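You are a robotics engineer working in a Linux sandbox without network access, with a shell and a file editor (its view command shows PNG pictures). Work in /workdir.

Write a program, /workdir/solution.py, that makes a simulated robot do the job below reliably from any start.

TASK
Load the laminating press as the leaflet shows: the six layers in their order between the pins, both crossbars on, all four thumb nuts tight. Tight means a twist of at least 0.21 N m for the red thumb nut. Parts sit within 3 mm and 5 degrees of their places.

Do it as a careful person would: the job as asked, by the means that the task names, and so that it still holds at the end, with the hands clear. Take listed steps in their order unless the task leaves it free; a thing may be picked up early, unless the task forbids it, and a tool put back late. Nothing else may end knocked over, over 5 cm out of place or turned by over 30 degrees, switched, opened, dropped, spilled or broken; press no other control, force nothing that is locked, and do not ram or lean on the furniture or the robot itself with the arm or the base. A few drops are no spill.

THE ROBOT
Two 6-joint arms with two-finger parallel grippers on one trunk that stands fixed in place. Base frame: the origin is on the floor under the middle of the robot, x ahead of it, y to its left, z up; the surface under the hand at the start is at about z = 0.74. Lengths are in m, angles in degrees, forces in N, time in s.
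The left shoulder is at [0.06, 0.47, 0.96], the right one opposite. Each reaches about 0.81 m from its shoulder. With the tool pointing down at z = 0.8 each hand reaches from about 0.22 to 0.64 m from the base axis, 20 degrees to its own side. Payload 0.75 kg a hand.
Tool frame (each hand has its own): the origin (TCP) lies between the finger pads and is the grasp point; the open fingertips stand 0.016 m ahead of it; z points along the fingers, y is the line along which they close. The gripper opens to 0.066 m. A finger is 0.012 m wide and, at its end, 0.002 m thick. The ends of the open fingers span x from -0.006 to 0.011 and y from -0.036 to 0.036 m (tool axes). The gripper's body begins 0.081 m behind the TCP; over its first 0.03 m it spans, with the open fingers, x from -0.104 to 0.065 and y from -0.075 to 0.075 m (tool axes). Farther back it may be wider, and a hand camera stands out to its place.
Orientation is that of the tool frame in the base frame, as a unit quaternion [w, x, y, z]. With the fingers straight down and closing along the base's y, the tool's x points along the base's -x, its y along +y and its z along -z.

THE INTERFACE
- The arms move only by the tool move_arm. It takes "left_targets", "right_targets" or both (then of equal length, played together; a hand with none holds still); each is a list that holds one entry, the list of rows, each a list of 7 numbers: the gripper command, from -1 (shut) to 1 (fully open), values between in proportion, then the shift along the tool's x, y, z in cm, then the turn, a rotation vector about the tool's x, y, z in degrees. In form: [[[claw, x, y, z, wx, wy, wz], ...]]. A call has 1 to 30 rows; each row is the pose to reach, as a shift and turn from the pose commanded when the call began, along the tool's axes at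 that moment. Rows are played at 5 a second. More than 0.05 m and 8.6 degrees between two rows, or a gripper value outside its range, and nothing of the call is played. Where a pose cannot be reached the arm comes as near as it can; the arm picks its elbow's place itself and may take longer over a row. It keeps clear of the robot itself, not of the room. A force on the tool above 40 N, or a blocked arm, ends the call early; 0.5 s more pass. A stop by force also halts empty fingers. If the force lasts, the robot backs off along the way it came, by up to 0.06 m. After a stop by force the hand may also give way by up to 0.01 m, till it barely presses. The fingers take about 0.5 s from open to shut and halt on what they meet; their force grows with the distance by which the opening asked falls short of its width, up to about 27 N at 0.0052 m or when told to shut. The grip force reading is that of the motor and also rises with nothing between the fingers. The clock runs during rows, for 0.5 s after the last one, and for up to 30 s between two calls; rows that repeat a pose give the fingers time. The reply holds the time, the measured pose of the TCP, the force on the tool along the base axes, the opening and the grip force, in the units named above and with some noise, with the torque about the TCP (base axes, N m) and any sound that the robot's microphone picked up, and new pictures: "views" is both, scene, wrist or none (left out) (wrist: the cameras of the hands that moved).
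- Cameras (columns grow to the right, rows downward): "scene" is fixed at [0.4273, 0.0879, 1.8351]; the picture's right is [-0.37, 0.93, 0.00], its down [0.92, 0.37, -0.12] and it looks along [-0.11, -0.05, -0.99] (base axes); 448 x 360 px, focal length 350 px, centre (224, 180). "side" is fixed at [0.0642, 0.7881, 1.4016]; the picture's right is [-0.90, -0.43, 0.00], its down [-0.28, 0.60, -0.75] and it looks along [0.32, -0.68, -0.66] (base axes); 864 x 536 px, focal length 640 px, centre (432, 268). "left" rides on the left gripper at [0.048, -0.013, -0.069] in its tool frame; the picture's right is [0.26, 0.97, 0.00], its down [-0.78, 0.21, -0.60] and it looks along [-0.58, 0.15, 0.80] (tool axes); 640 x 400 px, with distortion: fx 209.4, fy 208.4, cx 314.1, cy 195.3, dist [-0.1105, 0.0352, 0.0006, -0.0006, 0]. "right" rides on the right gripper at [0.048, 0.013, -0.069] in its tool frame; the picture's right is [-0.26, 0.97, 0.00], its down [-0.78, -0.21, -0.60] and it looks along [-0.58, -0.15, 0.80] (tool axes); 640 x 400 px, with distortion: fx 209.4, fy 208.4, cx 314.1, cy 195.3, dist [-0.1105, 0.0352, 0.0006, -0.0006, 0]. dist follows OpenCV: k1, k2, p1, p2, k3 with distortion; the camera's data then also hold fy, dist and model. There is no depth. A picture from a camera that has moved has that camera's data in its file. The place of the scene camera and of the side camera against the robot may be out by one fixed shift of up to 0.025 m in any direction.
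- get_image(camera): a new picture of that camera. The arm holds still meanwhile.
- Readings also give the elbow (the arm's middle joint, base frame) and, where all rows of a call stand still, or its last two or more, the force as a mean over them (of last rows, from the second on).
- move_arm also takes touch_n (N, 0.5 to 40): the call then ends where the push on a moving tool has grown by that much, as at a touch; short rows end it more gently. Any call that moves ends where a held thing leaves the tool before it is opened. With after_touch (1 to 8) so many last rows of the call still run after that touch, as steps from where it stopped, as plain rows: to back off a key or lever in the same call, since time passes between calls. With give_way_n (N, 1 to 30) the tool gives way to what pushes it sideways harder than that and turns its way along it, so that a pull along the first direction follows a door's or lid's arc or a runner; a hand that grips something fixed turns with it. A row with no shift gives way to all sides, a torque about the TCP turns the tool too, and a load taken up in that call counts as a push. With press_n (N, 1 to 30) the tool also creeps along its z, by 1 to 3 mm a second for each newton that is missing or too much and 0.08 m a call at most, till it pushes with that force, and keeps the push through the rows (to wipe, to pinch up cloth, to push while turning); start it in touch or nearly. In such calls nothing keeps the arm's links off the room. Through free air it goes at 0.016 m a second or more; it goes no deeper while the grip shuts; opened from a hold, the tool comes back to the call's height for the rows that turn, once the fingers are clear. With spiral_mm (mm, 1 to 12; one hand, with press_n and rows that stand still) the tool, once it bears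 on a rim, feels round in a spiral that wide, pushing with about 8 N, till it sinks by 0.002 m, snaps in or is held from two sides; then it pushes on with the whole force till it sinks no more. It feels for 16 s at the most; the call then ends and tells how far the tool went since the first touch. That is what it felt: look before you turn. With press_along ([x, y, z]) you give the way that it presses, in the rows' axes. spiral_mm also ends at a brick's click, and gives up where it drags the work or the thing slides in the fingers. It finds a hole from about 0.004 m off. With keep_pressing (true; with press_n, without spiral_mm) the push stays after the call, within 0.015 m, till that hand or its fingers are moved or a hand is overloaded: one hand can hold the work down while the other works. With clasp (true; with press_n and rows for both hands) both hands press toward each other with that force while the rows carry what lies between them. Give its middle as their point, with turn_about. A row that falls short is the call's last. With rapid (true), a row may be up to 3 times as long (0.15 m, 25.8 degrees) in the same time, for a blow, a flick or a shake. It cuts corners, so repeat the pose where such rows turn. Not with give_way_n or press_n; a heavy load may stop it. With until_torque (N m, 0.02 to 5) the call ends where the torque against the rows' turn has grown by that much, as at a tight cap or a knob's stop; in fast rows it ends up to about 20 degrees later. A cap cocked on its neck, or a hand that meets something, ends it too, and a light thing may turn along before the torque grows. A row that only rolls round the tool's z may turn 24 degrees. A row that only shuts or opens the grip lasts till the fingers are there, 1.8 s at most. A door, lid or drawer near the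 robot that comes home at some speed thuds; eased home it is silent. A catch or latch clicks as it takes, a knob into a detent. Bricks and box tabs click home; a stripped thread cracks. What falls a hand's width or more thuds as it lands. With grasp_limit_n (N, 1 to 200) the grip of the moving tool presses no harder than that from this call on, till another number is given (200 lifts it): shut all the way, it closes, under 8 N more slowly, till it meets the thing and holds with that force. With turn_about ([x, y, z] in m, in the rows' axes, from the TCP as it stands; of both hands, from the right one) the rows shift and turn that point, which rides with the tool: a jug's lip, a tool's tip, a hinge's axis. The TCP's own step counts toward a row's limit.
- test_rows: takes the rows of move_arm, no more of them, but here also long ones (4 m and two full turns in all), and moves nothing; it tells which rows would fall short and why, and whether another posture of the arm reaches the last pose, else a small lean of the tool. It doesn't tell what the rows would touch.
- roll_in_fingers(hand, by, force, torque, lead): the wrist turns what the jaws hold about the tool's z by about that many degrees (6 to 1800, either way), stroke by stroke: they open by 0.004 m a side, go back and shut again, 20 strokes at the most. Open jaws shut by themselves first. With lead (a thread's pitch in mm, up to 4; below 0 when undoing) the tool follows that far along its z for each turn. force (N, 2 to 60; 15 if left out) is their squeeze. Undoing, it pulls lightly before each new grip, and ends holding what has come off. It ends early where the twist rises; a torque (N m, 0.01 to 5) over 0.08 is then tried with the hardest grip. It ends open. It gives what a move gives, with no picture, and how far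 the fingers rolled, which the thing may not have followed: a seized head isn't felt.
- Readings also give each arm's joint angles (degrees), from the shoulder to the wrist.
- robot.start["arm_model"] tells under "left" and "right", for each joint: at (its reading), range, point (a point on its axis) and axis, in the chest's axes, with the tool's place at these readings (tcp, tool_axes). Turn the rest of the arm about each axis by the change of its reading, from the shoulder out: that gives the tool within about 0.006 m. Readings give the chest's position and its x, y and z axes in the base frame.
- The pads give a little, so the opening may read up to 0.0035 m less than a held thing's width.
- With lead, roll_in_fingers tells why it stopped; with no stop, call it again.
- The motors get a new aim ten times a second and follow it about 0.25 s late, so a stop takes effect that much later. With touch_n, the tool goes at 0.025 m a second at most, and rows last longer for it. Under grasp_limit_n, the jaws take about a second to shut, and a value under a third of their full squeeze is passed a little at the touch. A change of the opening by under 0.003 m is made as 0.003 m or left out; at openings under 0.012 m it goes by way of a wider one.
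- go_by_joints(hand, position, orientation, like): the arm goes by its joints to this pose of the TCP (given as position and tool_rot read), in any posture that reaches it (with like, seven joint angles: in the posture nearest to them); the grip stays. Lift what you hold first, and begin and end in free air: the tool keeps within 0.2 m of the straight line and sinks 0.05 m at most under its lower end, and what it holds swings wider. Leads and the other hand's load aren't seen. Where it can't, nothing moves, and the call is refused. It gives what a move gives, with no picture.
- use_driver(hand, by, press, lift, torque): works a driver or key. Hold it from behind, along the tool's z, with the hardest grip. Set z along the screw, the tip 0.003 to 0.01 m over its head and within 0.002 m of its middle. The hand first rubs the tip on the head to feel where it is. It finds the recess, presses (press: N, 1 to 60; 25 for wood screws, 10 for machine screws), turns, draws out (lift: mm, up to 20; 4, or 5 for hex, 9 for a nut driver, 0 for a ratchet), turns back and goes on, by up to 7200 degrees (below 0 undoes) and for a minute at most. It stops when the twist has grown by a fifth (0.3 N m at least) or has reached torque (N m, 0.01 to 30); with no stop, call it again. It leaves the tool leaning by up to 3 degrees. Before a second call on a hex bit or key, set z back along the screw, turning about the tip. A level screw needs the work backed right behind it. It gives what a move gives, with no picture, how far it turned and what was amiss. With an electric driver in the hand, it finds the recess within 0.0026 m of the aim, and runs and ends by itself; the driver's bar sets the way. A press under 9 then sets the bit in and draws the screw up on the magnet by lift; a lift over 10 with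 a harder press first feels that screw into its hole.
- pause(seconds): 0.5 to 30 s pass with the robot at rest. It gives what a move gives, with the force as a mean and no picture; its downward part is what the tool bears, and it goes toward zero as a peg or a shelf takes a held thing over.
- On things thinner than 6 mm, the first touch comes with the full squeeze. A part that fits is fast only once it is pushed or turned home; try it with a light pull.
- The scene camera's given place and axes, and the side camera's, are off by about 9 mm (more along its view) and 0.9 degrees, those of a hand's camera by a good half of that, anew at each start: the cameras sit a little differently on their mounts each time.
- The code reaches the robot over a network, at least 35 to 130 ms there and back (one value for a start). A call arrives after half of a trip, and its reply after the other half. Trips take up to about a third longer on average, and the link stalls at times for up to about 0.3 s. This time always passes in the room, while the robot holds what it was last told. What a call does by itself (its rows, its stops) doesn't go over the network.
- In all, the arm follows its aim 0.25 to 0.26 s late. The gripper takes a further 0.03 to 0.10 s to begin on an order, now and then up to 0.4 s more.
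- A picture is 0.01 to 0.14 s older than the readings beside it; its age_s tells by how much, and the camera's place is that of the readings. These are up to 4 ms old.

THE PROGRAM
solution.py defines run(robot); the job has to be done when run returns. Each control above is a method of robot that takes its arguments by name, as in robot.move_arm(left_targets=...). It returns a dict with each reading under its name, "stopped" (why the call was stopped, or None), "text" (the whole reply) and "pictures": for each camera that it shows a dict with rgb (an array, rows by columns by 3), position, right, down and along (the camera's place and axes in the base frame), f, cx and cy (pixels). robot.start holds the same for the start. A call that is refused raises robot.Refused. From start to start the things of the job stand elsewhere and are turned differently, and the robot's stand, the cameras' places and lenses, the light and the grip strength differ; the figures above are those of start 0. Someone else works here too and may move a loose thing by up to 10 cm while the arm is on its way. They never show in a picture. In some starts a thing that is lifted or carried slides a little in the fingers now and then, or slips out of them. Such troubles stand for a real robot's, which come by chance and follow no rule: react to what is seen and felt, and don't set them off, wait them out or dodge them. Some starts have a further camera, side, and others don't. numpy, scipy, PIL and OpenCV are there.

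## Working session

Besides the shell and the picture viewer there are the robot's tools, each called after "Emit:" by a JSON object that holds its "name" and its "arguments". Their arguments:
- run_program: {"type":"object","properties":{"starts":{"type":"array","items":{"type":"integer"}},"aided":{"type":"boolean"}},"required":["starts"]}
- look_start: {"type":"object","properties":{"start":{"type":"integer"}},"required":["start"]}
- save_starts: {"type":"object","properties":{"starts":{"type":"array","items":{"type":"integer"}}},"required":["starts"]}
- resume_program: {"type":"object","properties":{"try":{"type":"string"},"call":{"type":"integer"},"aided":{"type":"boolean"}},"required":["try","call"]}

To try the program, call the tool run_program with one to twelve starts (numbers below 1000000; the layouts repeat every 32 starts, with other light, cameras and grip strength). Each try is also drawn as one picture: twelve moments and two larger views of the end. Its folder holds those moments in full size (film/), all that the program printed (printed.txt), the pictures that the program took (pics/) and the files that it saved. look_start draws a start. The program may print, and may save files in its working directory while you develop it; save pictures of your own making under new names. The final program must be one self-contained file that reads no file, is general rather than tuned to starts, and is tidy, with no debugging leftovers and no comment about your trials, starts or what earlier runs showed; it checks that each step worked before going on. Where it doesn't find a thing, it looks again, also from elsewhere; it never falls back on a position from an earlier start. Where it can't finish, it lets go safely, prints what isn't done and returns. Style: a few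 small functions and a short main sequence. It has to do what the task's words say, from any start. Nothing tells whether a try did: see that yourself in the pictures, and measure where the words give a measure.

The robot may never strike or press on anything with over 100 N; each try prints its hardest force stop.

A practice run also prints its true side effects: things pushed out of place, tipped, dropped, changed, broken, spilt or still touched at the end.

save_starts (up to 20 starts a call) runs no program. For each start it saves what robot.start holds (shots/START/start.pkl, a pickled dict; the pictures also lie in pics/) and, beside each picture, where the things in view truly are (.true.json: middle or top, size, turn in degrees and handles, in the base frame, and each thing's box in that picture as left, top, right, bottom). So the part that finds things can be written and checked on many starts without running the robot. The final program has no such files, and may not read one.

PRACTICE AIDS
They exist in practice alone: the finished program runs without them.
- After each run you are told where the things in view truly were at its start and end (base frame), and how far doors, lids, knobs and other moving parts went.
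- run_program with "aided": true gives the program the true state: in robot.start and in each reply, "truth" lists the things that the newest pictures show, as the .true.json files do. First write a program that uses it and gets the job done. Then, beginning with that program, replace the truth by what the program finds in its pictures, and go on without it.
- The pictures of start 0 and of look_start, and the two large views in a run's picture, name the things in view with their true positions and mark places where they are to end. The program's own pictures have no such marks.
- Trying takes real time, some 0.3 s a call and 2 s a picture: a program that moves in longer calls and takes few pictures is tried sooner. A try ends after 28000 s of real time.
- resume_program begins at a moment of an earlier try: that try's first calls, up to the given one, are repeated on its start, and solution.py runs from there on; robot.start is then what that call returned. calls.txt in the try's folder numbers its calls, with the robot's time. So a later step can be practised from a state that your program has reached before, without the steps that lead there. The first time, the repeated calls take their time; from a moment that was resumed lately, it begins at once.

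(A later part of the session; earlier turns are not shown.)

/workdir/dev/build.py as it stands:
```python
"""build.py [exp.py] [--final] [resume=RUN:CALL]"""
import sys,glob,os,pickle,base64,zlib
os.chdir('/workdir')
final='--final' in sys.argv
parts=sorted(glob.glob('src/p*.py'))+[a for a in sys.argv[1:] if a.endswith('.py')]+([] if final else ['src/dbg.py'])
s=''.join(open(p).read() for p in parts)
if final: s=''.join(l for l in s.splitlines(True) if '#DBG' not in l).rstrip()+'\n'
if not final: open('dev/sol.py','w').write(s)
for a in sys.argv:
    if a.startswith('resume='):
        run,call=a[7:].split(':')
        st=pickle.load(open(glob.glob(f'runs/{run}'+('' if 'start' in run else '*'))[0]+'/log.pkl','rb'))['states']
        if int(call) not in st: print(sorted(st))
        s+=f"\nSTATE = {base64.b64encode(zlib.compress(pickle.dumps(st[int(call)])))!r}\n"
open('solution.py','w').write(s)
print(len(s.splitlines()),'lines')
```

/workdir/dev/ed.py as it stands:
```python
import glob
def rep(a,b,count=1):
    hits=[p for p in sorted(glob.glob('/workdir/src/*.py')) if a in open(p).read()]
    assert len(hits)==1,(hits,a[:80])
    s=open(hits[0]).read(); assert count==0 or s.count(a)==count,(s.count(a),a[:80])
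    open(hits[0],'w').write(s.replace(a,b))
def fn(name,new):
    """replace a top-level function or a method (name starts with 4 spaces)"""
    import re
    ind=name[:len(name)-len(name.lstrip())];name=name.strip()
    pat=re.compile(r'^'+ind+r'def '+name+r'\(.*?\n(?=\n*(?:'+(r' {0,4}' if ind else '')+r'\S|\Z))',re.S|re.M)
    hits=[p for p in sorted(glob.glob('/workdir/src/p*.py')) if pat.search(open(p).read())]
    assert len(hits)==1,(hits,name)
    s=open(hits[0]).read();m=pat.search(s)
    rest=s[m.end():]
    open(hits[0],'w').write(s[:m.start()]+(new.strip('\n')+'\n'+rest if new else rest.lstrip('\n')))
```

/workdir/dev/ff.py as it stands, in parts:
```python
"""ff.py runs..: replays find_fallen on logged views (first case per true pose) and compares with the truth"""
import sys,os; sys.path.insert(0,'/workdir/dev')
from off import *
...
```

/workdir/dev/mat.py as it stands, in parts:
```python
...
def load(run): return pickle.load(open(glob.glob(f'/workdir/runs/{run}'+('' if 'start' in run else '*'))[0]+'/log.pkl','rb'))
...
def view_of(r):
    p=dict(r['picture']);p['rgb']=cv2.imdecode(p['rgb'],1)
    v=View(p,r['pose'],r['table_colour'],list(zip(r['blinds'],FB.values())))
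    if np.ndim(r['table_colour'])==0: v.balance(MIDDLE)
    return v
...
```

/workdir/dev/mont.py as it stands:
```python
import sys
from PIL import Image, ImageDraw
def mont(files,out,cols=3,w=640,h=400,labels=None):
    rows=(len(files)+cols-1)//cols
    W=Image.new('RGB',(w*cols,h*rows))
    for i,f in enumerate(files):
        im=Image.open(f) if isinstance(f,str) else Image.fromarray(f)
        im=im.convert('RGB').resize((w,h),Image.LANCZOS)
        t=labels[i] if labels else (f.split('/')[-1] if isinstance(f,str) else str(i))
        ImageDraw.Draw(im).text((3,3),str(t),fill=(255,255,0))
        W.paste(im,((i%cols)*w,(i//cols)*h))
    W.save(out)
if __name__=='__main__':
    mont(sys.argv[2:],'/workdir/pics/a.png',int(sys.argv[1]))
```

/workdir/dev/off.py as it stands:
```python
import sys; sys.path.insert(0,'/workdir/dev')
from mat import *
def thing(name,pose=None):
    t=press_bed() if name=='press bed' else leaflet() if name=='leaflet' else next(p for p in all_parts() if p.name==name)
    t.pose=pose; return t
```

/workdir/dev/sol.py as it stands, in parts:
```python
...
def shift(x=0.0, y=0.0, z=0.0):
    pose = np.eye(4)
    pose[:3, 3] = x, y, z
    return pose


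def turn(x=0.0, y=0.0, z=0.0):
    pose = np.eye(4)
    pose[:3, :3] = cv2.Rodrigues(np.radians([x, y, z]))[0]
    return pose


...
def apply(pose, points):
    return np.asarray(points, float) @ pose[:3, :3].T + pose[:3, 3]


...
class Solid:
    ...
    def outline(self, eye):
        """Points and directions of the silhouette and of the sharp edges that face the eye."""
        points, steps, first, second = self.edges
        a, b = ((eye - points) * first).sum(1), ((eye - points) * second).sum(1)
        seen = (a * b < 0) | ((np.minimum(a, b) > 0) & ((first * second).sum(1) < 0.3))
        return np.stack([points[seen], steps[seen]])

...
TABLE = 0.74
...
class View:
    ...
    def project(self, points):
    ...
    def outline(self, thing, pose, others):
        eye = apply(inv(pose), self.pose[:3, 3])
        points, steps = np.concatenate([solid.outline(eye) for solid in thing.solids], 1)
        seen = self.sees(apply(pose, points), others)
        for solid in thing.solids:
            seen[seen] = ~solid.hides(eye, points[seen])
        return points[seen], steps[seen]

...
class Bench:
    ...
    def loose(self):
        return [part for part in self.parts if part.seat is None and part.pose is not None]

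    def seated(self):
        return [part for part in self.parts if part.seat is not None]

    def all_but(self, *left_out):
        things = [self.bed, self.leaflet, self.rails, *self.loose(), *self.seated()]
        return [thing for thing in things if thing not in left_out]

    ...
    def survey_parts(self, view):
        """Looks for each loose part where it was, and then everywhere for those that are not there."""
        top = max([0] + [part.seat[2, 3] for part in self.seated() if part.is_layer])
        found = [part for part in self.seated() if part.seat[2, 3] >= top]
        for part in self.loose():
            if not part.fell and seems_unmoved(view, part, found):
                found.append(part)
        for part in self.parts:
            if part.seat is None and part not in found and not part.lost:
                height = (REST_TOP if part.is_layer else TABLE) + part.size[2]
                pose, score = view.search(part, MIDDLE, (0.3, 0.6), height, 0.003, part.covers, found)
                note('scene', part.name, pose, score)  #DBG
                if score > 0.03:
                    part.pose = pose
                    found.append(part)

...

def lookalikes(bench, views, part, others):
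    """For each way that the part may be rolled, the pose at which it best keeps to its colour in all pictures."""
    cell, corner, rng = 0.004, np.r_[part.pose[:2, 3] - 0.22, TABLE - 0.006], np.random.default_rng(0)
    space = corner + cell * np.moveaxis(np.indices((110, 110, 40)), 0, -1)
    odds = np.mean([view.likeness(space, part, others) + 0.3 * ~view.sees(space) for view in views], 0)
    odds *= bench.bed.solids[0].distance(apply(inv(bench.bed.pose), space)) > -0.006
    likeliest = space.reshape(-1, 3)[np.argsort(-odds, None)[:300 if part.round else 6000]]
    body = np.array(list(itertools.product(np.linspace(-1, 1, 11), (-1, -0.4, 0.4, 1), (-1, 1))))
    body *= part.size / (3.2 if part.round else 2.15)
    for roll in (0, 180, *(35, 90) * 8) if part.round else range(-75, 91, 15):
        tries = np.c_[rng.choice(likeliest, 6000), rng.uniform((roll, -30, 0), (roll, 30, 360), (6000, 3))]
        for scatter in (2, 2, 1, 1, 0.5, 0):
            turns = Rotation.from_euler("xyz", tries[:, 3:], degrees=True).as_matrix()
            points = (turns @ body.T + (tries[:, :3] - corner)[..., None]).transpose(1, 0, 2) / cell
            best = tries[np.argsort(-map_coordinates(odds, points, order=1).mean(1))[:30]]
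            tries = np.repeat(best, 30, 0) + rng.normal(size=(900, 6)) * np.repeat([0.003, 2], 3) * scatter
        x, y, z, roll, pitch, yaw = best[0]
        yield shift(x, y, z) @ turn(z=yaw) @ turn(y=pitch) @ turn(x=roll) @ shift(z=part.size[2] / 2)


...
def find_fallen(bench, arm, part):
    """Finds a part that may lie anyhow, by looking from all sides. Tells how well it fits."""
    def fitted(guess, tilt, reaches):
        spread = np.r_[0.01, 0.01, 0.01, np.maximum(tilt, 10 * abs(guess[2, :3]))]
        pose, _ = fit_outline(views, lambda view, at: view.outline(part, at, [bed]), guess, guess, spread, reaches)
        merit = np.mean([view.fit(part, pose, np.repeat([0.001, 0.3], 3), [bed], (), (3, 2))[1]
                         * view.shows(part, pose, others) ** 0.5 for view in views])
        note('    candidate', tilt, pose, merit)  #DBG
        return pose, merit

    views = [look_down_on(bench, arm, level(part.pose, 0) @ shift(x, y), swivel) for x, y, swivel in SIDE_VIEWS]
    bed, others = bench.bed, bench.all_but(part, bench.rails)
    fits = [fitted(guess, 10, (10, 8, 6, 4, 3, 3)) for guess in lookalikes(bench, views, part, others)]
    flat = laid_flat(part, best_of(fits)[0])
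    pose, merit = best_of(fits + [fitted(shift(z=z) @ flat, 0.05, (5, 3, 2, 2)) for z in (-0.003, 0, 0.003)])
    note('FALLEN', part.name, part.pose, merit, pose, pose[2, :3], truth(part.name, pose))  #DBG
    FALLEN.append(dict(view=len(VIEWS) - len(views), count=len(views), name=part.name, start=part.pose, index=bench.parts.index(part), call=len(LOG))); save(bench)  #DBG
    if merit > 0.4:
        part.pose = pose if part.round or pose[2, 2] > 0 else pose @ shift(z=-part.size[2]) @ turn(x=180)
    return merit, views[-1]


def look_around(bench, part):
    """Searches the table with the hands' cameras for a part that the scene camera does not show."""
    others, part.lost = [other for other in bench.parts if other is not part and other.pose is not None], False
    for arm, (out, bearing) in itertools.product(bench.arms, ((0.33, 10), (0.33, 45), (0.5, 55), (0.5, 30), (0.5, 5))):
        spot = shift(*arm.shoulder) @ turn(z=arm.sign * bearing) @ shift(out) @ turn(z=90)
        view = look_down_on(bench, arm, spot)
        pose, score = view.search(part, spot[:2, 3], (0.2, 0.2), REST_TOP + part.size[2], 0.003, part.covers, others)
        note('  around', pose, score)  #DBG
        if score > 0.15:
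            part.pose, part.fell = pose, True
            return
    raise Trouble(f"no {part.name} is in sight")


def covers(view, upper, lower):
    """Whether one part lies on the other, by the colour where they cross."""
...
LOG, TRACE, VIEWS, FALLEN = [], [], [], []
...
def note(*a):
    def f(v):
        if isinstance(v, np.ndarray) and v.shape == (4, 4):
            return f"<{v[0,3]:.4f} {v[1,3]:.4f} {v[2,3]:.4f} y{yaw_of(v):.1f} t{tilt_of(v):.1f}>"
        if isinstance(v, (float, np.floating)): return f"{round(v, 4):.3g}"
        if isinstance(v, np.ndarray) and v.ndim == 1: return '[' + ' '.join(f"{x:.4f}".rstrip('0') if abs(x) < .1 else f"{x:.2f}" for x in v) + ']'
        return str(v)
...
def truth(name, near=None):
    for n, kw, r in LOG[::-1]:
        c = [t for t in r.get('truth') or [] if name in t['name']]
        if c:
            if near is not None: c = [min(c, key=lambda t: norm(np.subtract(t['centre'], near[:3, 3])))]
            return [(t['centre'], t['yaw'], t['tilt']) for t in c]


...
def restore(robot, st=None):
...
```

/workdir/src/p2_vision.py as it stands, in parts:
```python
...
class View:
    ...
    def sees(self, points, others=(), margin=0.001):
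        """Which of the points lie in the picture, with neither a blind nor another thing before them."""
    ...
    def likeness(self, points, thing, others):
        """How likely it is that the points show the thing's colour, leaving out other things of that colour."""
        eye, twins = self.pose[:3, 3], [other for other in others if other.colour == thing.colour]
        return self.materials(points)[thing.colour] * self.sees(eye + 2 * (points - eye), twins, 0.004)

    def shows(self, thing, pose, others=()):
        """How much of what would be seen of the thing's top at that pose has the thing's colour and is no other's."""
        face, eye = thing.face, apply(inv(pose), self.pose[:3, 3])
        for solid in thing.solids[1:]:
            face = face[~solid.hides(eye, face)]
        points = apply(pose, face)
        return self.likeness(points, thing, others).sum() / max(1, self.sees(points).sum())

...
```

```bash
cd /workdir && cat > /tmp/e.py <<'EOF'
import sys; sys.path.insert(0,'/workdir/dev')
from ed import *
rep('''    def all_but(self''','''    def topmost(self):
        """The seated parts that no layer covers."""
        top = max([0] + [part.seat[2, 3] for part in self.seated() if part.is_layer])
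        return [part for part in self.seated() if part.seat[2, 3] >= top]

    def in_sight_but(self, part):
        return [other for other in (self.leaflet, *self.loose(), *self.topmost()) if other is not part]

    def all_but(self''')
rep('''        top = max([0] + [part.seat[2, 3] for part in self.seated() if part.is_layer])
        found = [part for part in self.seated() if part.seat[2, 3] >= top]
''','''        found = self.topmost()
''')
rep('''bench.bed, bench.all_but(part, bench.rails)''','''bench.bed, bench.in_sight_but(part)''')
rep('''    others, part.lost = [other for other in bench.parts if other is not part and other.pose is not None], False
''','''    others, part.lost = bench.in_sight_but(part), False
''')
rep('''        note('    candidate', tilt, pose, merit)  #DBG
''','''        note('    candidate', tilt, pose, merit, np.array([view.shows(part, pose, others) for view in views]))  #DBG
''')
EOF
python3 /tmp/e.py && python3 dev/build.py; (python3 dev/ff.py 039_start{3,5,8,10,12,16} > /tmp/a.txt & python3 dev/ff.py 039_start{19,21,23,26,29,31} > /tmp/b.txt; wait); cat /tmp/a.txt /tmp/b.txt
```

```text
1701 lines
039_start3 39 green ba 0.93 [ 3. -1. -1.] tilt 28 0 
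039_start3 54 plywood  0.87 [ 1. -2. -1.] tilt 15 0 
039_start5 35 green ba 0.81 [ 1. -1.  0.] tilt 0 1 
039_start5 52 green ba 0.85 [0. 0. 4.] tilt 0 11 BAD
039_start5 62 green ba 0.83 [ 1. -1.  5.] tilt 0 11 BAD
039_start5 83 green ba 0.88 [1. 1. 0.] tilt 0 7 
039_start5 93 green ba 0.98 [ 1. -1. -1.] tilt 0 1 
039_start5 110 plywood  0.86 [ 1.  0. -0.] tilt 14 0 
039_start5 132 white la 0.92 [-1. -0. -0.] tilt 7 0 
039_start5 148 cork pad 0.85 [ 0. -0.  1.] tilt 0 0 
039_start8 38 green ba 0.93 [-0. -0. -0.] tilt 0 0 
039_start8 48 plywood  0.63 [ 2.  1. -7.] tilt 149 -19 BAD
039_start8 60 plywood  0.81 [10. -4. -0.] tilt 90 -10 BAD
039_start8 71 plywood  0.82 [11.  2. -1.] tilt 180 0 
039_start8 94 cork pad 0.83 [-0. -0.  0.] tilt 0 0 
039_start10 26 cork pad 0.94 [ 1.  1. -0.] tilt 0 0 
039_start10 42 green ba 0.93 [-0. -1. -1.] tilt 0 1 
039_start10 52 plywood  0.83 [-0.  0. -0.] tilt 160 0 
039_start10 65 plywood  0.68 [-0. -0. -2.] tilt 152 -18 BAD
039_start12 47 plywood  0.77 [-0. -0.  0.] tilt 11 0 
039_start12 63 white la 0.89 [-1.  1.  0.] tilt 0 0 
039_start12 74 cork pad 0.81 [0. 1. 1.] tilt 0 0 
039_start16 35 green ba 0.94 [ 0. -0.  1.] tilt 12 0 
039_start16 65 plywood  0.79 [ 1. -0.  0.] tilt 26 0 
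039_start16 84 white la 0.93 [ 1. -2. -1.] tilt 157 0 
039_start16 100 cork pad 0.82 [ 2. -2. -1.] tilt 0 1 
039_start19 51 white la 0.91 [0. 0. 0.] tilt 7 0 
039_start19 66 cork pad 0.89 [ 1.  0. -1.] tilt 176 1 
039_start19 82 black ca 0.51 [-13.   1. -16.] tilt 0 85 BAD
039_start21 25 cork pad 0.77 [-1. -1.  0.] tilt 102 0 
039_start21 36 cork pad 0.94 [-5. -3.  0.] tilt 180 2 
039_start21 55 green ba 0.92 [ 0.  0. -0.] tilt 0 1 
039_start21 67 plywood  0.85 [ 0.  1. -0.] tilt 16 1 
039_start21 81 white la 0.92 [ 3.  1. -1.] tilt 0 0 
039_start21 90 white la 0.89 [-0. -0.  0.] tilt 0 0 
039_start21 100 cork pad 0.9 [ 2. -1.  0.] tilt 4 0 
039_start23 37 green ba 0.9 [ 3. -1.  1.] tilt 39 -1 
039_start23 52 plywood  0.86 [-1.  1.  0.] tilt 164 0 
039_start23 67 white la 0.68 [ 1. -1. -5.] tilt 29 -13 BAD
039_start23 74 white la 0.45 [-0. -1.  0.] tilt 70 -1 BAD
039_start26 26 cork pad 0.94 [0. 1. 1.] tilt 0 0 
039_start26 47 plywood  0.76 [-0.  1.  0.] tilt 0 5 
039_start26 58 white la 0.87 [-0.  0.  1.] tilt 0 0 
039_start26 75 black ca 0.68 [  60.  263. -139.] tilt 0 0 BAD
039_start29 39 green ba 0.97 [-3. -2. -0.] tilt 11 0 
039_start29 54 plywood  0.84 [-0. -1.  1.] tilt 16 0 
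039_start29 66 plywood  0.82 [-1. -1.  1.] tilt 12 0 
039_start29 81 white la 0.88 [ 3. -0. -0.] tilt 11 0 
039_start29 96 cork pad 0.9 [-2.  0.  0.] tilt 162 1 
039_start31 25 cork pad 0.77 [-2.  0. -0.] tilt 101 4 
039_start31 36 cork pad 0.93 [ 3. -2.  0.] tilt 180 1 
039_start31 52 black ca 0.55 [10. 27. -5.] tilt 0 40 BAD
039_start31 62 green ba 0.8 [1. 1. 0.] tilt 51 0 
039_start31 76 green ba 0.8 [ 2.  0. -0.] tilt 51 0 
039_start31 87 green ba 0.99 [ 3.  0. -0.] tilt 0 1 
039_start31 107 plywood  0.84 [-1. -0.  0.] tilt 0 2 
039_start31 116 plywood  0.76 [-1.  0.  1.] tilt 0 1 
039_start31 155 cork pad 0.73 [ 1. -0. -0.] tilt 162 -1 
039_start31 194 cork pad 0.56 [ 61. 150. -47.] tilt 162 70 BAD
```

```bash
cd /workdir && cat dev/show.py; cat > dev/ff1.py <<'EOF'
"""ff1.py run:view.. : replays single find_fallen cases, prints candidates, draws the result to pics/a.png"""
import sys,os,time; sys.path.insert(0,'/workdir/dev')
from off import *
import sol
rows=[]
for a in sys.argv[1:]:
    run,vi=a.split(':');run=run if '_' in run else '039_start'+run;L=load(run);f=next(f for f in L['fallen'] if f['view']==int(vi))
    sol.LOG[:]=L['log'][:f['call']];sol.VIEWS.clear();sol.TRACE.clear()
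    b=restore(None,L['states'][f['call']]);p=b.parts[f['index']];p.pose=f['start']
    V=[view_of(v) for v in L['views'][f['view']:f['view']+f.get('count',3)]];it=iter(V);sol.SIDE_VIEWS=[(0,0,0)]*len(V);sol.look_down_on=lambda *a:next(it)
    t0=time.time();m,_=find_fallen(b,None,p);t0=time.time()-t0;(c,yaw,tilt),=truth(p.name,p.pose);off=b.bed.pose[:2,3]-truth('press')[0][0][:2]
    e=(apply(p.pose,(0,0,-p.size[2]/2))-np.r_[off,0]-c)*1000;t=np.degrees(np.arccos(p.pose[2,2]));dt=t-(tilt if p.round else min(tilt,180-tilt))
    print(a,p.name[:8],round(m,2),e.round(),'tilt',tilt,round(dt),f'{t0:.0f}s','BAD' if m<.5 or norm(e)>12 or abs(dt)>9 else '',flush=True)
    if os.environ.get('V'): print('\n'.join(l[8:150] for l in sol.TRACE))
    row=[]
    for v in V:
        im=np.array(v.picture['rgb']);c=v.project(p.pose[:3,3]);x0=int(np.clip(c[0]-110,0,420));y0=int(np.clip(c[1]-110,0,180));k=1.7
        im=cv2.resize(im[y0:y0+220,x0:x0+220],None,fx=k,fy=k,interpolation=cv2.INTER_CUBIC)
        for u in v.project(apply(p.pose,v.outline(p,p.pose,[b.bed])[0][::3])): cv2.circle(im,tuple(int(z) for z in (u-(x0,y0)+.5)*k),0,(255,0,255),-1)
        row.append(im)
    rows.append(np.hstack(row))
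cv2.imwrite('pics/a.png',np.vstack(rows)[...,::-1])
EOF
python3 dev/ff1.py 5:52 8:48 19:82 23:74 26:75
```

```text
"""show.py run views... : pictures with fits drawn; option z=x0,y0,x1,y1 crop; c=cols; raw"""
import pickle,cv2,numpy as np,sys,glob
sys.path.insert(0,'/workdir/dev')
from mont import mont
a=sys.argv[1:];run=glob.glob(f'/workdir/runs/{a[0]}' + ('' if 'start' in a[0] else '*'))[0]
opt=dict(x.split('=') for x in a if '=' in x);ids=[int(x) for x in a[1:] if x.lstrip('-').isdigit()]
V=pickle.load(open(run+'/log.pkl','rb'))['views']
cols=int(opt.get('c',2));W=int(opt.get('w',1500))//cols;ims=[];lab=[]
for i in ids:
    r=V[i];im=cv2.imdecode(r['picture']['rgb'],1)
    x0,y0,x1,y1=map(int,opt['z'].split(',')) if 'z' in opt else (0,0,im.shape[1],im.shape[0])
    k=W/(x1-x0);im=cv2.resize(im[y0:y1,x0:x1],None,fx=k,fy=k,interpolation=cv2.INTER_CUBIC)
    if 'raw' not in a:
      for f,c in zip(r['fits'],[(255,0,255),(0,255,0),(0,255,255),(255,255,0),(0,0,255),(255,0,0)]*9):
        for u in (f['uv']-(x0,y0)+.5)*k-.5: cv2.circle(im,tuple(np.int32(np.round(u*16))),10,c,-1,cv2.LINE_AA,4)
    ims.append(im);lab.append(f"{i} "+' '.join(f"{f['name'][:5]} {f['share']:.2f}" for f in r['fits'][:8]))
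mont(ims,'/workdir/pics/a.png',cols,W,ims[0].shape[0],lab)
5:52 green ba 0.85 [0. 0. 4.] tilt 0 11 6s BAD
8:48 plywood  0.63 [ 2.  1. -7.] tilt 149 -19 6s BAD
19:82 black ca 0.51 [-13.   1. -16.] tilt 0 85 6s BAD
23:74 white la 0.45 [-0. -1.  0.] tilt 70 -1 6s BAD
26:75 black ca 0.68 [  60.  263. -139.] tilt 0 0 6s BAD
```

View /workdir/pics/a.png

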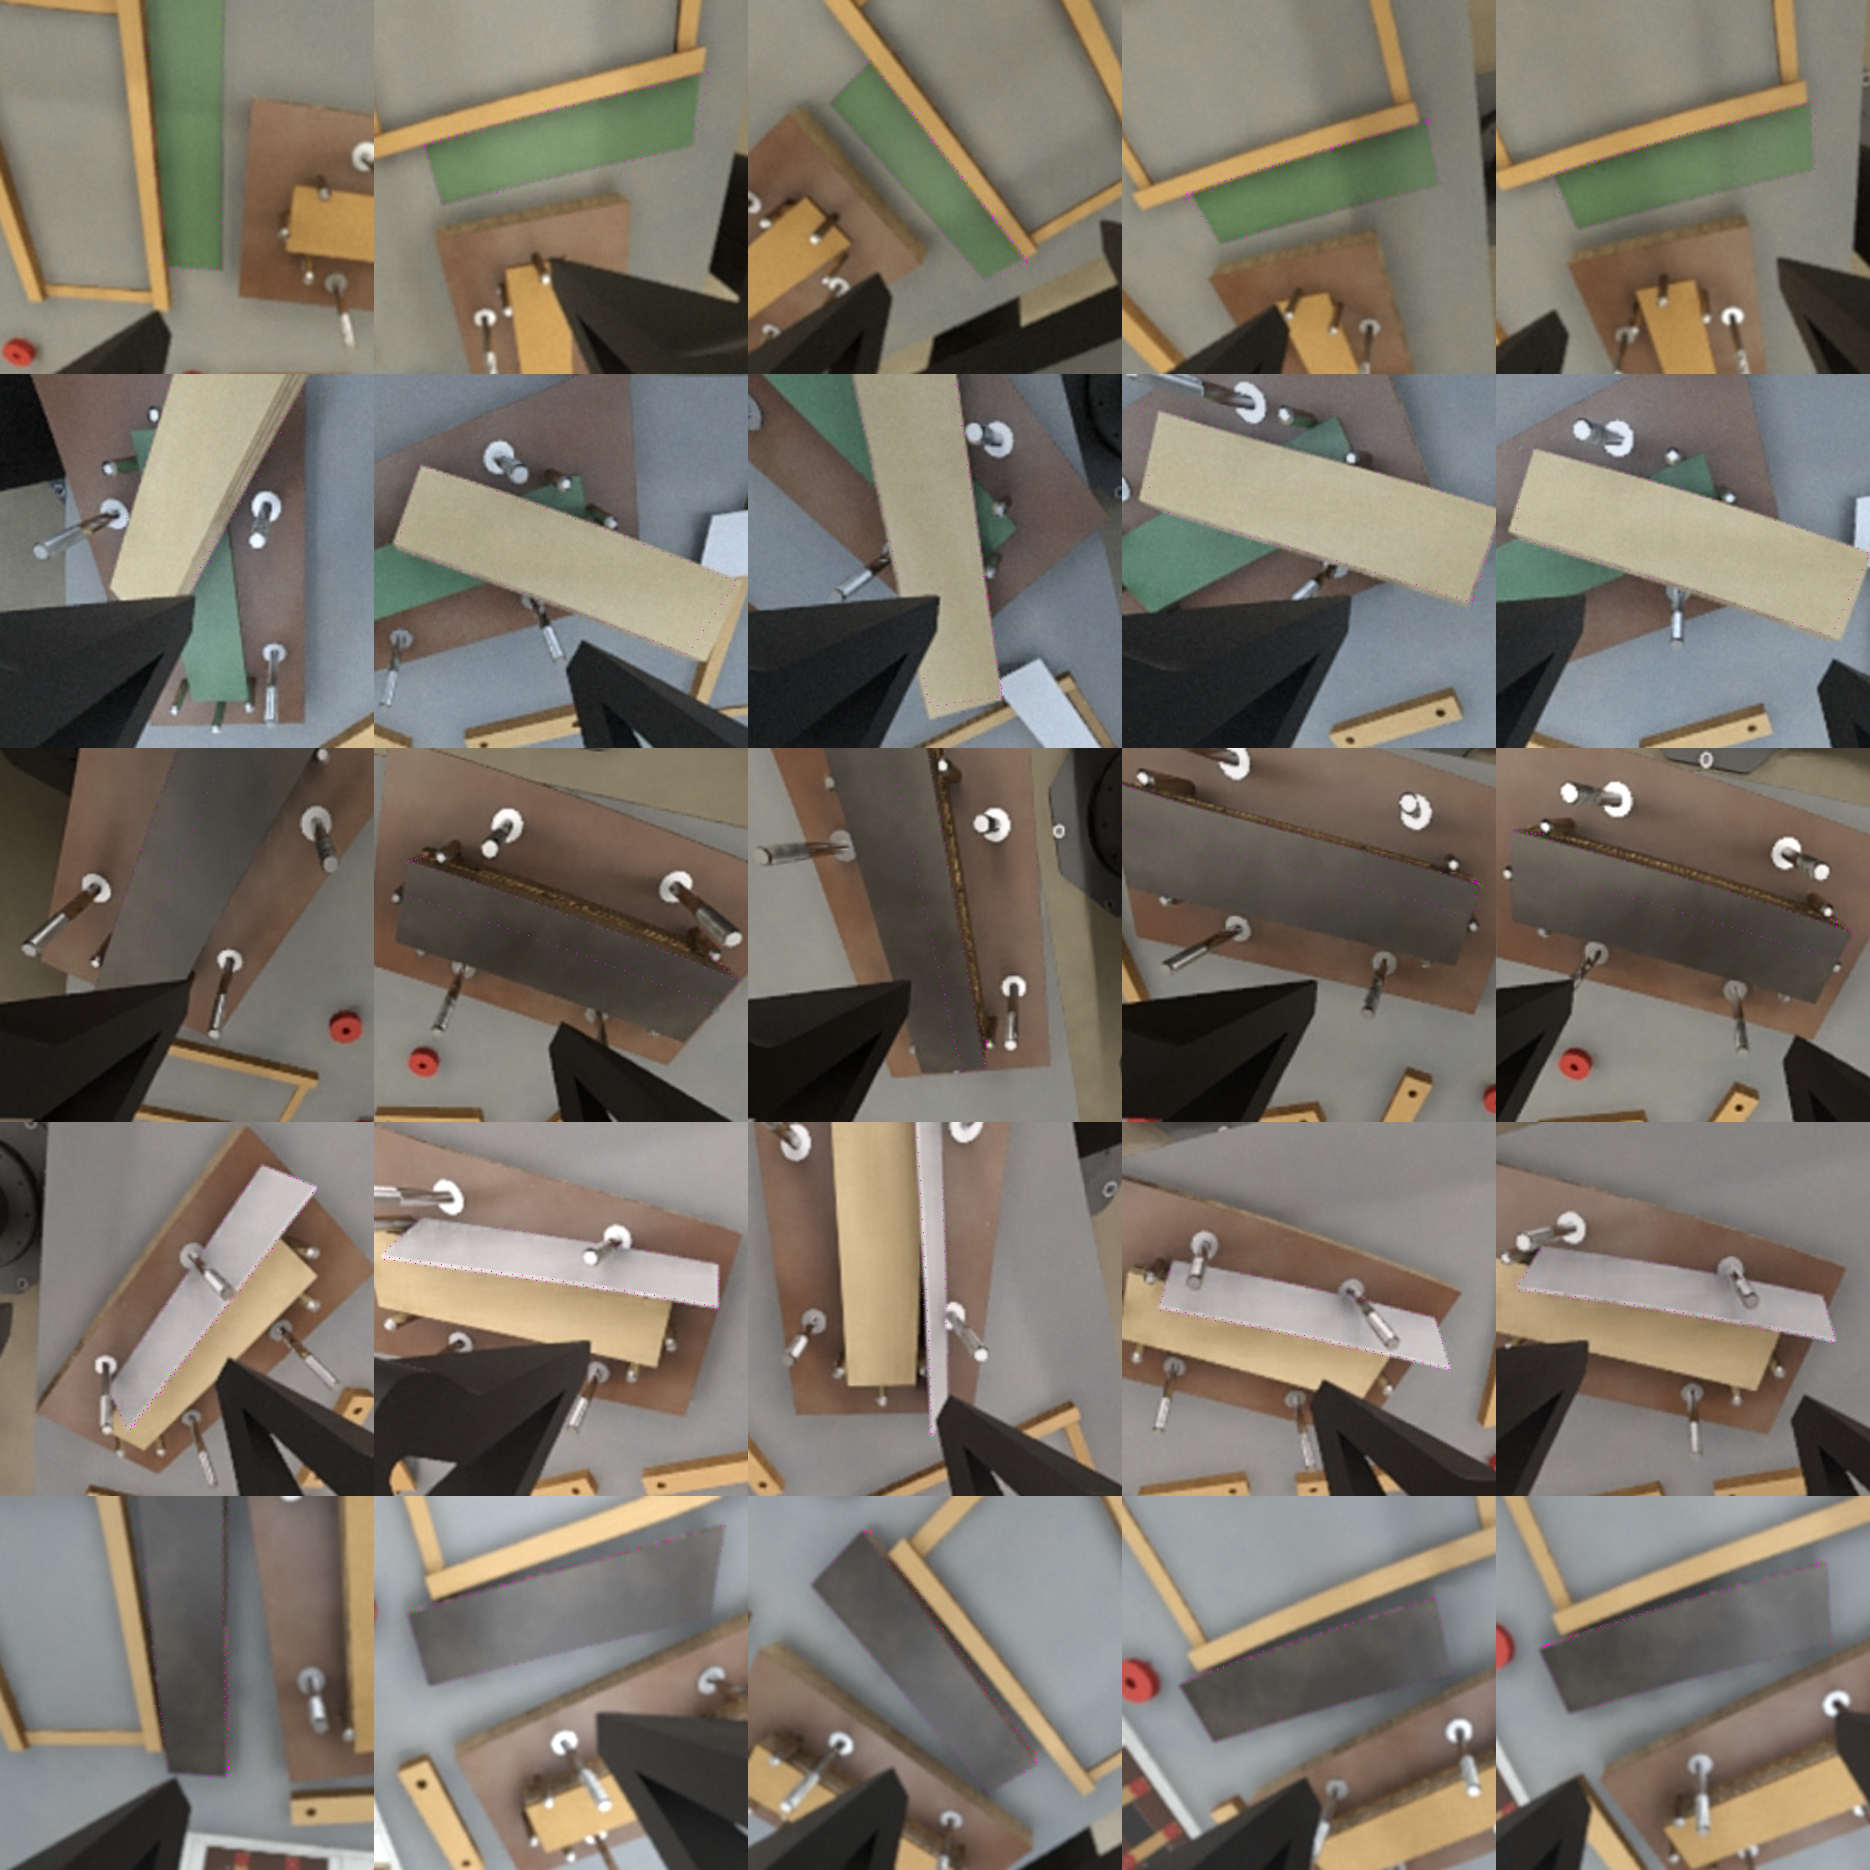

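```bash
cd /workdir && V=1 python3 dev/ff1.py 8:48 19:82 23:74; grep -E "FALLEN|TROUBLE|DROPPED|SEATED" runs/039_start19/trace.txt | tail -7 | cut -c1-220
```

```text
8:48 plywood  0.63 [ 2.  1. -7.] tilt 149 -19 6s BAD
    candidate 10 <0.3429 0.1136 0.7823 y75.4 t84.6> 0.281 [0.83 0.35 0.0068 0.19 0.63]
    candidate 10 <0.3640 0.1061 0.7914 y-104.6 t63.9> 0.393 [0.86 0.93 0.79 0.94 0.95]
    candidate 10 <0.3654 0.1051 0.7938 y-104.6 t57.7> 0.424 [0.85 0.93 0.77 0.94 0.95]
    candidate 10 <0.3645 0.1004 0.8129 y-104.8 t10.7> 0.488 [0.67 0.85 0.75 0.89 0.89]
    candidate 10 <0.3626 0.1009 0.8126 y75.0 t12.4> 0.628 [0.71 0.85 0.71 0.83 0.86]
    candidate 10 <0.3626 0.1009 0.8124 y-105.0 t12.3> 0.625 [0.71 0.85 0.72 0.83 0.87]
    candidate 10 <0.3627 0.1009 0.8123 y75.0 t11.9> 0.617 [0.70 0.86 0.72 0.84 0.87]
    candidate 10 <0.3676 0.1085 0.8155 y75.1 t14.2> 0.428 [0.67 0.84 0.73 0.86 0.88]
    candidate 10 <0.3654 0.1000 0.8142 y75.1 t14.8> 0.439 [0.66 0.85 0.75 0.88 0.89]
    candidate 10 <0.3540 0.1014 0.8222 y-104.7 t51.4> 0.544 [0.85 0.87 0.71 0.82 0.83]
    candidate 10 <0.3573 0.1095 0.7836 y75.4 t84.6> 0.475 [0.86 0.94 0.90 0.94 0.95]
    candidate 10 <0.3573 0.1095 0.7837 y75.4 t84.6> 0.474 [0.86 0.94 0.90 0.94 0.95]
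    candidate 0.05 <0.3633 0.1021 0.8121 y74.2 t0.0> 0.429 [0.69 0.88 0.72 0.80 0.87]
    candidate 0.05 <0.3630 0.1018 0.8142 y74.2 t0.0> 0.412 [0.68 0.87 0.72 0.78 0.86]
    candidate 0.05 <0.3629 0.1016 0.8149 y74.2 t0.0> 0.407 [0.68 0.87 0.72 0.78 0.86]
FALLEN plywood core <0.3660 0.1060 0.7690 y75.0 t0.0> 0.628 <0.3626 0.1009 0.8126 y75.0 t12.4> [0.17 -0.13 0.98] [([0.339, 0.07, 0.812], -104.
19:82 black ca 0.51 [-13.   1. -16.] tilt 0 85 6s BAD
    candidate 10 <0.3329 0.0622 0.7929 y-95.7 t85.5> 0.513 [0.88 0.92 0.94 0.97 0.95]
    candidate 10 <0.3367 0.0622 0.7950 y-95.9 t76.2> 0.48 [0.89 0.93 0.94 0.97 0.95]
    candidate 10 <0.3437 0.0615 0.8195 y-96.0 t26.3> 0.451 [0.82 0.81 0.78 0.85 0.84]
    candidate 10 <0.3437 0.0615 0.8195 y-96.0 t26.3> 0.454 [0.82 0.81 0.78 0.85 0.84]
    candidate 10 <0.3437 0.0615 0.8195 y-96.0 t26.3> 0.453 [0.82 0.81 0.77 0.85 0.84]
    candidate 10 <0.3439 0.0619 0.8183 y84.1 t25.3> 0.449 [0.80 0.82 0.78 0.86 0.84]
    candidate 10 <0.3437 0.0615 0.8195 y84.0 t26.3> 0.451 [0.82 0.81 0.77 0.85 0.84]
    candidate 10 <0.3437 0.0615 0.8195 y84.0 t26.3> 0.452 [0.82 0.81 0.78 0.85 0.84]
    candidate 10 <0.3443 0.0616 0.8108 y83.8 t39.9> 0.322 [0.88 0.91 0.84 0.94 0.93]
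    candidate 10 <0.3501 0.0618 0.7983 y96.1 t77.6> 0.0893 [0.85 0.90 0.88 0.94 0.92]
    candidate 10 <0.3329 0.0622 0.7930 y84.3 t85.5> 0.511 [0.89 0.92 0.94 0.97 0.95]
    candidate 10 <0.3151 0.0640 0.7915 y-95.7 t85.5> 0.177 [0.85 0.0677 0.0217 0.0663 0.0287]
    candidate 0.05 <0.3311 0.0629 0.7917 y-95.9 t90.0> 0.504 [0.89 0.91 0.93 0.97 0.95]
    candidate 0.05 <0.3311 0.0629 0.7917 y-95.9 t90.0> 0.504 [0.89 0.91 0.93 0.97 0.95]
    candidate 0.05 <0.3311 0.0629 0.7918 y-95.9 t90.0> 0.504 [0.89 0.91 0.93 0.97 0.95]
FALLEN black caul <0.3450 0.0610 0.7720 y84.0 t0.0> 0.513 <0.3329 0.0622 0.7929 y-95.7 t85.5> [-0.0178 -1.00 0.0786] [([0.37, 0.016, 0.808], -
23:74 white la 0.45 [-0. -1.  0.] tilt 70 -1 6s BAD
    candidate 10 <0.3631 0.0582 0.7951 y-110.0 t68.9> 0.445 [0.32 0.70 0.44 0.37 0.0686]
    candidate 10 <0.3701 0.0542 0.8182 y-110.1 t74.8> 0.268 [0.29 0.71 0.24 0.41 0.0607]
    candidate 10 <0.3749 0.0623 0.8126 y-112.7 t75.7> 0.246 [0.37 0.58 0.19 0.47 0.0502]
    candidate 10 <0.3714 0.0565 0.7849 y-106.3 t45.0> 0.101 [0.46 0.64 0.15 0.47 0.0641]
    candidate 10 <0.3702 0.0803 0.7963 y-123.1 t52.3> 0.137 [0.38 0.64 0.13 0.36 0.0379]
    candidate 10 <0.3499 0.0624 0.8052 y71.2 t22.8> 0.236 [0.21 0.39 0.15 0.22 0.0323]
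    candidate 10 <0.3777 0.0566 0.7727 y69.9 t1.1> 0.246 [0.28 0.41 0.12 0.29 0.0256]
    candidate 10 <0.3751 0.0626 0.7753 y71.8 t47.4> 0.148 [0.44 0.67 0.14 0.44 0.0588]
    candidate 10 <0.3739 0.0645 0.8183 y69.9 t74.8> 0.258 [0.29 0.68 0.23 0.41 0.0492]
    candidate 10 <0.3695 0.0523 0.8182 y69.9 t74.8> 0.274 [0.29 0.70 0.24 0.40 0.0587]
    candidate 10 <0.3630 0.0582 0.7953 y70.0 t69.1> 0.425 [0.32 0.70 0.45 0.37 0.0653]
    candidate 10 <0.3614 0.0588 0.7958 y-110.0 t68.9> 0.444 [0.31 0.70 0.46 0.38 0.062]
    candidate 0.05 <0.3613 0.0588 0.7953 y-109.8 t90.0> 0.112 [0.35 0.80 0.49 0.38 0.0468]
    candidate 0.05 <0.3621 0.0577 0.8039 y-109.5 t90.0> 0.112 [0.42 0.84 0.50 0.44 0.059]
    candidate 0.05 <0.3632 0.0568 0.8112 y-109.8 t90.0> 0.239 [0.42 0.86 0.51 0.50 0.0732]
FALLEN white laminate strip <0.3625 0.0590 0.7540 y-115.3 t0.0> 0.445 <0.3631 0.0582 0.7951 y-110.0 t68.9> [-0.0186 -0.93 -0.36] [([0.353, 0.0
243 v64: TROUBLE the right arm was stopped on its way
258 v70: FALLEN cork pad <0.4620 -0.0290 0.7590 y87.0 t0.0> 0.884 <0.4655 -0.0301 0.7523 y85.5 t5.0> [-0.0856 0.0131 1.00] [([0.497, -0.077, 0.751], -95.0, 176)]
282 v76: SEATED cork pad [0.51 0.16 -0.59 -0.0489 -0.0171 -0.0146] 0.976 0.977 [([0.369, 0.016, 0.796], -96.0, 180)]
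297 v80: DROPPED black caul <0.3387 0.0669 0.8483 y-96.0 t1.0> [4.66 -1.35 78.43]
298 v80: TROUBLE the right arm was stopped on its way
316 v86: FALLEN black caul <0.3450 0.0610 0.7720 y84.0 t0.0> 0.792 <0.3381 0.0618 0.8160 y-96.0 t0.0> [0.0001 0. 1.00] [([0.37, 0.016, 0.808], -96.0, 0)]
318 v87: SEATED black caul [0.40 -0.67 -0.88 0.0014 -0.0495 -0.0578] 0.921 0.799 [([0.37, 0.016, 0.808], -96.0, 0)]
```

```bash
cd /workdir && cp -r src dev/src_039 && cat > /tmp/e.py <<'EOF'
import sys; sys.path.insert(0,'/workdir/dev')
from ed import *
fn('lookalikes','''def lookalikes(views, part, others):
    """For each way that the part may be rolled, the pose at which it best covers its colour in all pictures."""
    def coverage(tries):
        turns = Rotation.from_euler("xyz", tries[:, 3:], degrees=True).as_matrix()
        index = np.rint((skin @ turns.transpose(0, 2, 1) + tries[:, None, :3] - corner) / cell).astype(int)
        values = odds[np.ravel_multi_index(np.moveaxis(index, -1, 0), shape, "clip")]
        sight = (eyes - tries[:, None, :3]) @ turns
        return np.einsum("tpv,tvp->t", values, (abs(sight) / norm(sight, axis=2, keepdims=True) ** 3)[..., sides])

    cell, shape, corner = 0.004, (110, 110, 40), np.r_[part.pose[:2, 3] - 0.22, TABLE - 0.01]
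    space, rng = corner + cell * np.indices(shape).reshape(3, -1, shape[2]).transpose(1, 2, 0), np.random.default_rng(0)
    odds = np.stack([(view.likeness(space, part, others) - 0.3 * view.sees(space)).ravel() for view in views], 1)
    odds[np.pad(np.zeros(np.subtract(shape, 2), bool), 1, constant_values=True).ravel()] = -1
    eyes = np.array([view.pose[:3, 3] for view in views])
    sides = rng.choice(3, 100, p=1 / part.size / sum(1 / part.size))
    skin = np.clip(rng.uniform(-1, 1, (100, 3)) * (1 + 1e6 * np.eye(3)[sides]), -1, 1) * part.size / (2 + 0.4 * part.round)
    likeliest = space.reshape(-1, 3)[np.argsort(-odds.sum(1))[:300 if part.round else 6000]]
    for roll in (0, 180, *(35, 90) * 8) if part.round else range(-75, 91, 15):
        tries = np.c_[rng.choice(likeliest, 5000), rng.uniform((roll, -30, 0), (roll, 30, 360), (5000, 3))]
        for scatter in (2, 2, 2, 1, 1, 1, 0.5, 0):
            best = tries[np.argsort(-coverage(tries))[:30]]
            tries = np.repeat(best, 20, 0) + rng.normal(size=(600, 6)) * np.repeat([0.003, 2], 3) * scatter
        x, y, z, roll, pitch, yaw = best[0]
        note('    guess', best[0], coverage(best[:1]))  #DBG
        yield shift(x, y, z) @ turn(z=yaw) @ turn(y=pitch) @ turn(x=roll) @ shift(z=part.size[2] / 2)
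''')
rep('lookalikes(bench, views, part, others)','lookalikes(views, part, others)')
EOF
python3 /tmp/e.py && python3 dev/build.py; V=1 python3 dev/ff1.py 8:48 19:82 23:74 | cut -c1-100
```

```text
1708 lines
8:48 plywood  0.82 [ 1. -0. -0.] tilt 149 0 6s 
    guess [0.36 0.11 0.83 -44.00 -1.50 75.62] [3836.98]
    candidate 10 <0.3596 0.1003 0.8181 y75.6 t31.3> 0.823 [0.80 0.85 0.68 0.86 0.86]
    guess [0.36 0.11 0.82 -33.49 -7.80 75.29] [3882.66]
    candidate 10 <0.3596 0.1003 0.8180 y75.6 t31.3> 0.823 [0.80 0.85 0.68 0.86 0.86]
    guess [0.36 0.11 0.82 -27.66 -4.85 76.20] [3946.94]
    candidate 10 <0.3596 0.1003 0.8181 y75.6 t31.3> 0.825 [0.80 0.85 0.68 0.86 0.86]
    guess [0.36 0.11 0.82 -17.85 -6.12 77.99] [3991.56]
    candidate 10 <0.3596 0.1003 0.8180 y75.6 t31.3> 0.822 [0.80 0.85 0.68 0.86 0.86]
    guess [0.36 0.11 0.82 -17.09 -12.06 77.78] [3979.25]
    candidate 10 <0.3614 0.1071 0.8200 y75.5 t31.1> 0.709 [0.78 0.83 0.67 0.84 0.84]
    guess [0.36 0.11 0.82 -14.38 -6.23 78.66] [3912.54]
    candidate 10 <0.3596 0.1003 0.8181 y75.6 t31.3> 0.821 [0.80 0.85 0.68 0.86 0.86]
    guess [0.36 0.11 0.82 10.39 12.93 256.39] [3917.20]
    candidate 10 <0.3658 0.1134 0.8171 y-104.8 t10.6> 0.578 [0.71 0.82 0.70 0.79 0.82]
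    guess [0.36 0.11 0.82 1.57 5.61 256.72] [3938.26]
    candidate 10 <0.3654 0.1117 0.8161 y-104.8 t10.5> 0.591 [0.70 0.83 0.70 0.80 0.83]
    guess [0.36 0.0956 0.81 17.00 10.09 256.12] [3774.11]
    candidate 10 <0.3596 0.1003 0.8181 y-104.4 t31.3> 0.822 [0.80 0.85 0.68 0.86 0.86]
    guess [0.36 0.10 0.81 37.61 14.47 255.10] [3702.13]
    candidate 10 <0.3596 0.1003 0.8180 y-104.4 t31.3> 0.823 [0.80 0.85 0.68 0.86 0.86]
    guess [0.36 0.0998 0.82 48.92 14.62 255.12] [3612.64]
    candidate 10 <0.3596 0.1003 0.8180 y-104.4 t31.4> 0.823 [0.80 0.85 0.68 0.86 0.86]
    guess [0.35 0.0917 0.84 122.38 0.51 71.71] [3323.99]
    candidate 10 <0.3618 0.0917 0.8195 y74.9 t56.2> 0.424 [0.86 0.82 0.73 0.88 0.89]
    candidate 0.05 <0.3630 0.1016 0.8149 y74.1 t0.0> 0.402 [0.68 0.86 0.72 0.79 0.86]
    candidate 0.05 <0.3629 0.1015 0.8164 y74.1 t0.0> 0.399 [0.68 0.86 0.72 0.78 0.85]
    candidate 0.05 <0.3627 0.1013 0.8176 y74.0 t0.0> 0.402 [0.67 0.85 0.72 0.78 0.84]
FALLEN plywood core <0.3660 0.1060 0.7690 y75.0 t0.0> 0.825 <0.3596 0.1003 0.8181 y75.6 t31.3> [0.24
19:82 black ca 0.77 [ 1. -1. -1.] tilt 0 0 6s 
    guess [0.34 0.0622 0.83 -55.49 11.26 84.43] [3395.62]
    candidate 10 <0.3311 0.0637 0.8271 y83.0 t47.8> 0.302 [0.88 0.76 0.77 0.81 0.81]
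    guess [0.34 0.0586 0.83 -39.57 5.19 87.80] [3487.82]
    candidate 10 <0.3339 0.0518 0.8187 y86.0 t23.0> 0.463 [0.85 0.71 0.72 0.83 0.76]
    guess [0.34 0.063 0.83 -34.49 8.71 84.70] [3508.76]
    candidate 10 <0.3337 0.0562 0.8204 y85.8 t25.9> 0.391 [0.86 0.71 0.72 0.82 0.77]
    guess [0.33 0.0607 0.82 -21.85 3.13 86.94] [3555.54]
    candidate 10 <0.3372 0.0603 0.8169 y85.0 t2.4> 0.709 [0.83 0.76 0.74 0.83 0.78]
    guess [0.34 0.0583 0.82 -2.01 -0.51 264.98] [3580.93]
    candidate 10 <0.3380 0.0617 0.8164 y-95.9 t0.3> 0.765 [0.83 0.79 0.74 0.81 0.79]
    guess [0.34 0.0574 0.81 10.82 -5.68 264.58] [3622.46]
    candidate 10 <0.3380 0.0617 0.8164 y-95.9 t0.3> 0.769 [0.83 0.78 0.74 0.81 0.79]
    guess [0.34 0.0599 0.82 17.04 -5.59 267.25] [3626.63]
    candidate 10 <0.3374 0.0605 0.8163 y-95.2 t2.9> 0.719 [0.84 0.76 0.74 0.82 0.78]
    guess [0.34 0.0597 0.83 22.17 -11.73 266.87] [3625.87]
    candidate 10 <0.3342 0.0680 0.8330 y-96.6 t16.9> 0.308 [0.77 0.68 0.69 0.72 0.70]
    guess [0.34 0.0584 0.82 19.72 -10.68 266.15] [3575.55]
    candidate 10 <0.3349 0.0565 0.8212 y-94.5 t18.3> 0.35 [0.84 0.71 0.72 0.79 0.76]
    guess [0.34 0.0601 0.83 33.29 -9.09 268.24] [3545.03]
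    candidate 10 <0.3322 0.0679 0.8348 y-95.9 t32.6> 0.246 [0.78 0.67 0.68 0.74 0.72]
    guess [0.34 0.0595 0.83 35.92 -9.56 265.60] [3485.31]
    candidate 10 <0.3314 0.0606 0.8292 y-95.4 t37.2> 0.279 [0.82 0.68 0.72 0.78 0.76]
    guess [0.33 0.0643 0.83 131.89 -7.06 81.36] [3434.30]
    candidate 10 <0.3392 0.0616 0.8079 y84.0 t22.0> 0.496 [0.87 0.77 0.75 0.90 0.84]
    candidate 0.05 <0.3381 0.0618 0.8160 y-96.0 t0.0> 0.762 [0.83 0.79 0.74 0.81 0.80]
    candidate 0.05 <0.3381 0.0618 0.8160 y-96.0 t0.0> 0.761 [0.83 0.79 0.74 0.81 0.80]
    candidate 0.05 <0.3381 0.0618 0.8160 y-96.0 t0.0> 0.763 [0.83 0.79 0.74 0.81 0.80]
FALLEN black caul <0.3450 0.0610 0.7720 y84.0 t0.0> 0.769 <0.3380 0.0617 0.8164 y-95.9 t0.3> [-0.004
23:74 white la 0.44 [-0. -1.  1.] tilt 70 -1 6s BAD
    guess [0.37 0.0627 0.80 -76.56 0.66 69.99] [582.74]
    candidate 10 <0.3614 0.0588 0.7958 y70.0 t68.8> 0.432 [0.31 0.70 0.45 0.38 0.0611]
    guess [0.37 0.0599 0.80 -76.17 6.24 71.05] [539.88]
    candidate 10 <0.3614 0.0588 0.7958 y70.0 t68.8> 0.443 [0.31 0.70 0.45 0.38 0.0614]
    guess [0.38 0.0974 0.81 -50.92 -14.07 249.02] [308.85]
    candidate 10 <0.3748 0.0986 0.8227 y-112.7 t52.1> 0.169 [0.45 0.56 0.15 0.49 0.0714]
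    guess [0.38 0.0946 0.80 -49.51 -25.98 243.70] [272.98]
    candidate 10 <0.3761 0.1019 0.8191 y-112.9 t50.6> 0.161 [0.45 0.54 0.14 0.48 0.068]
    guess [0.38 0.0974 0.79 -48.86 -22.87 245.21] [242.49]
    candidate 10 <0.3778 0.0898 0.7776 y-117.1 t59.2> 0.138 [0.37 0.73 0.15 0.36 0.0433]
    guess [0.39 0.0835 0.76 -34.82 -3.65 250.35] [91.75]
    candidate 10 <0.3847 0.0787 0.7659 y-110.3 t17.2> 0.33 [0.36 0.43 0.12 0.36 0.0425]
    guess [0.37 0.0614 0.78 39.27 -15.46 76.06] [211.22]
    candidate 10 <0.3785 0.0597 0.7695 y69.8 t8.8> 0.397 [0.32 0.42 0.12 0.29 0.0446]
    guess [0.37 0.0578 0.78 54.22 -8.38 72.40] [260.18]
    candidate 10 <0.3761 0.0552 0.7660 y69.8 t16.8> 0.44 [0.35 0.49 0.13 0.32 0.0335]
    guess [0.36 0.0554 0.84 58.15 0.83 70.21] [370.07]
    candidate 10 <0.3562 0.0581 0.8388 y69.8 t54.1> 0.247 [0.42 0.64 0.18 0.47 0.0747]
    guess [0.36 0.0681 0.83 58.77 5.51 67.43] [355.65]
    candidate 10 <0.3580 0.0629 0.8389 y69.8 t54.0> 0.243 [0.42 0.64 0.17 0.47 0.0749]
    guess [0.37 0.0688 0.81 93.67 0.90 69.58] [506.60]
    candidate 10 <0.3631 0.0582 0.7952 y70.0 t68.9> 0.445 [0.32 0.70 0.44 0.37 0.068]
    guess [0.37 0.0669 0.80 98.45 -6.69 70.26] [578.69]
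    candidate 10 <0.3632 0.0582 0.7951 y70.0 t68.8> 0.441 [0.32 0.70 0.44 0.37 0.0691]
    candidate 0.05 <0.3612 0.0588 0.7951 y70.2 t90.0> 0.111 [0.35 0.80 0.49 0.38 0.0466]
    candidate 0.05 <0.3620 0.0576 0.8040 y70.5 t90.0> 0.115 [0.42 0.84 0.50 0.44 0.0588]
    candidate 0.05 <0.3632 0.0568 0.8112 y70.2 t90.0> 0.235 [0.42 0.86 0.51 0.50 0.0732]
FALLEN white laminate strip <0.3625 0.0590 0.7540 y-115.3 t0.0> 0.445 <0.3631 0.0582 0.7952 y70.0 t6
```

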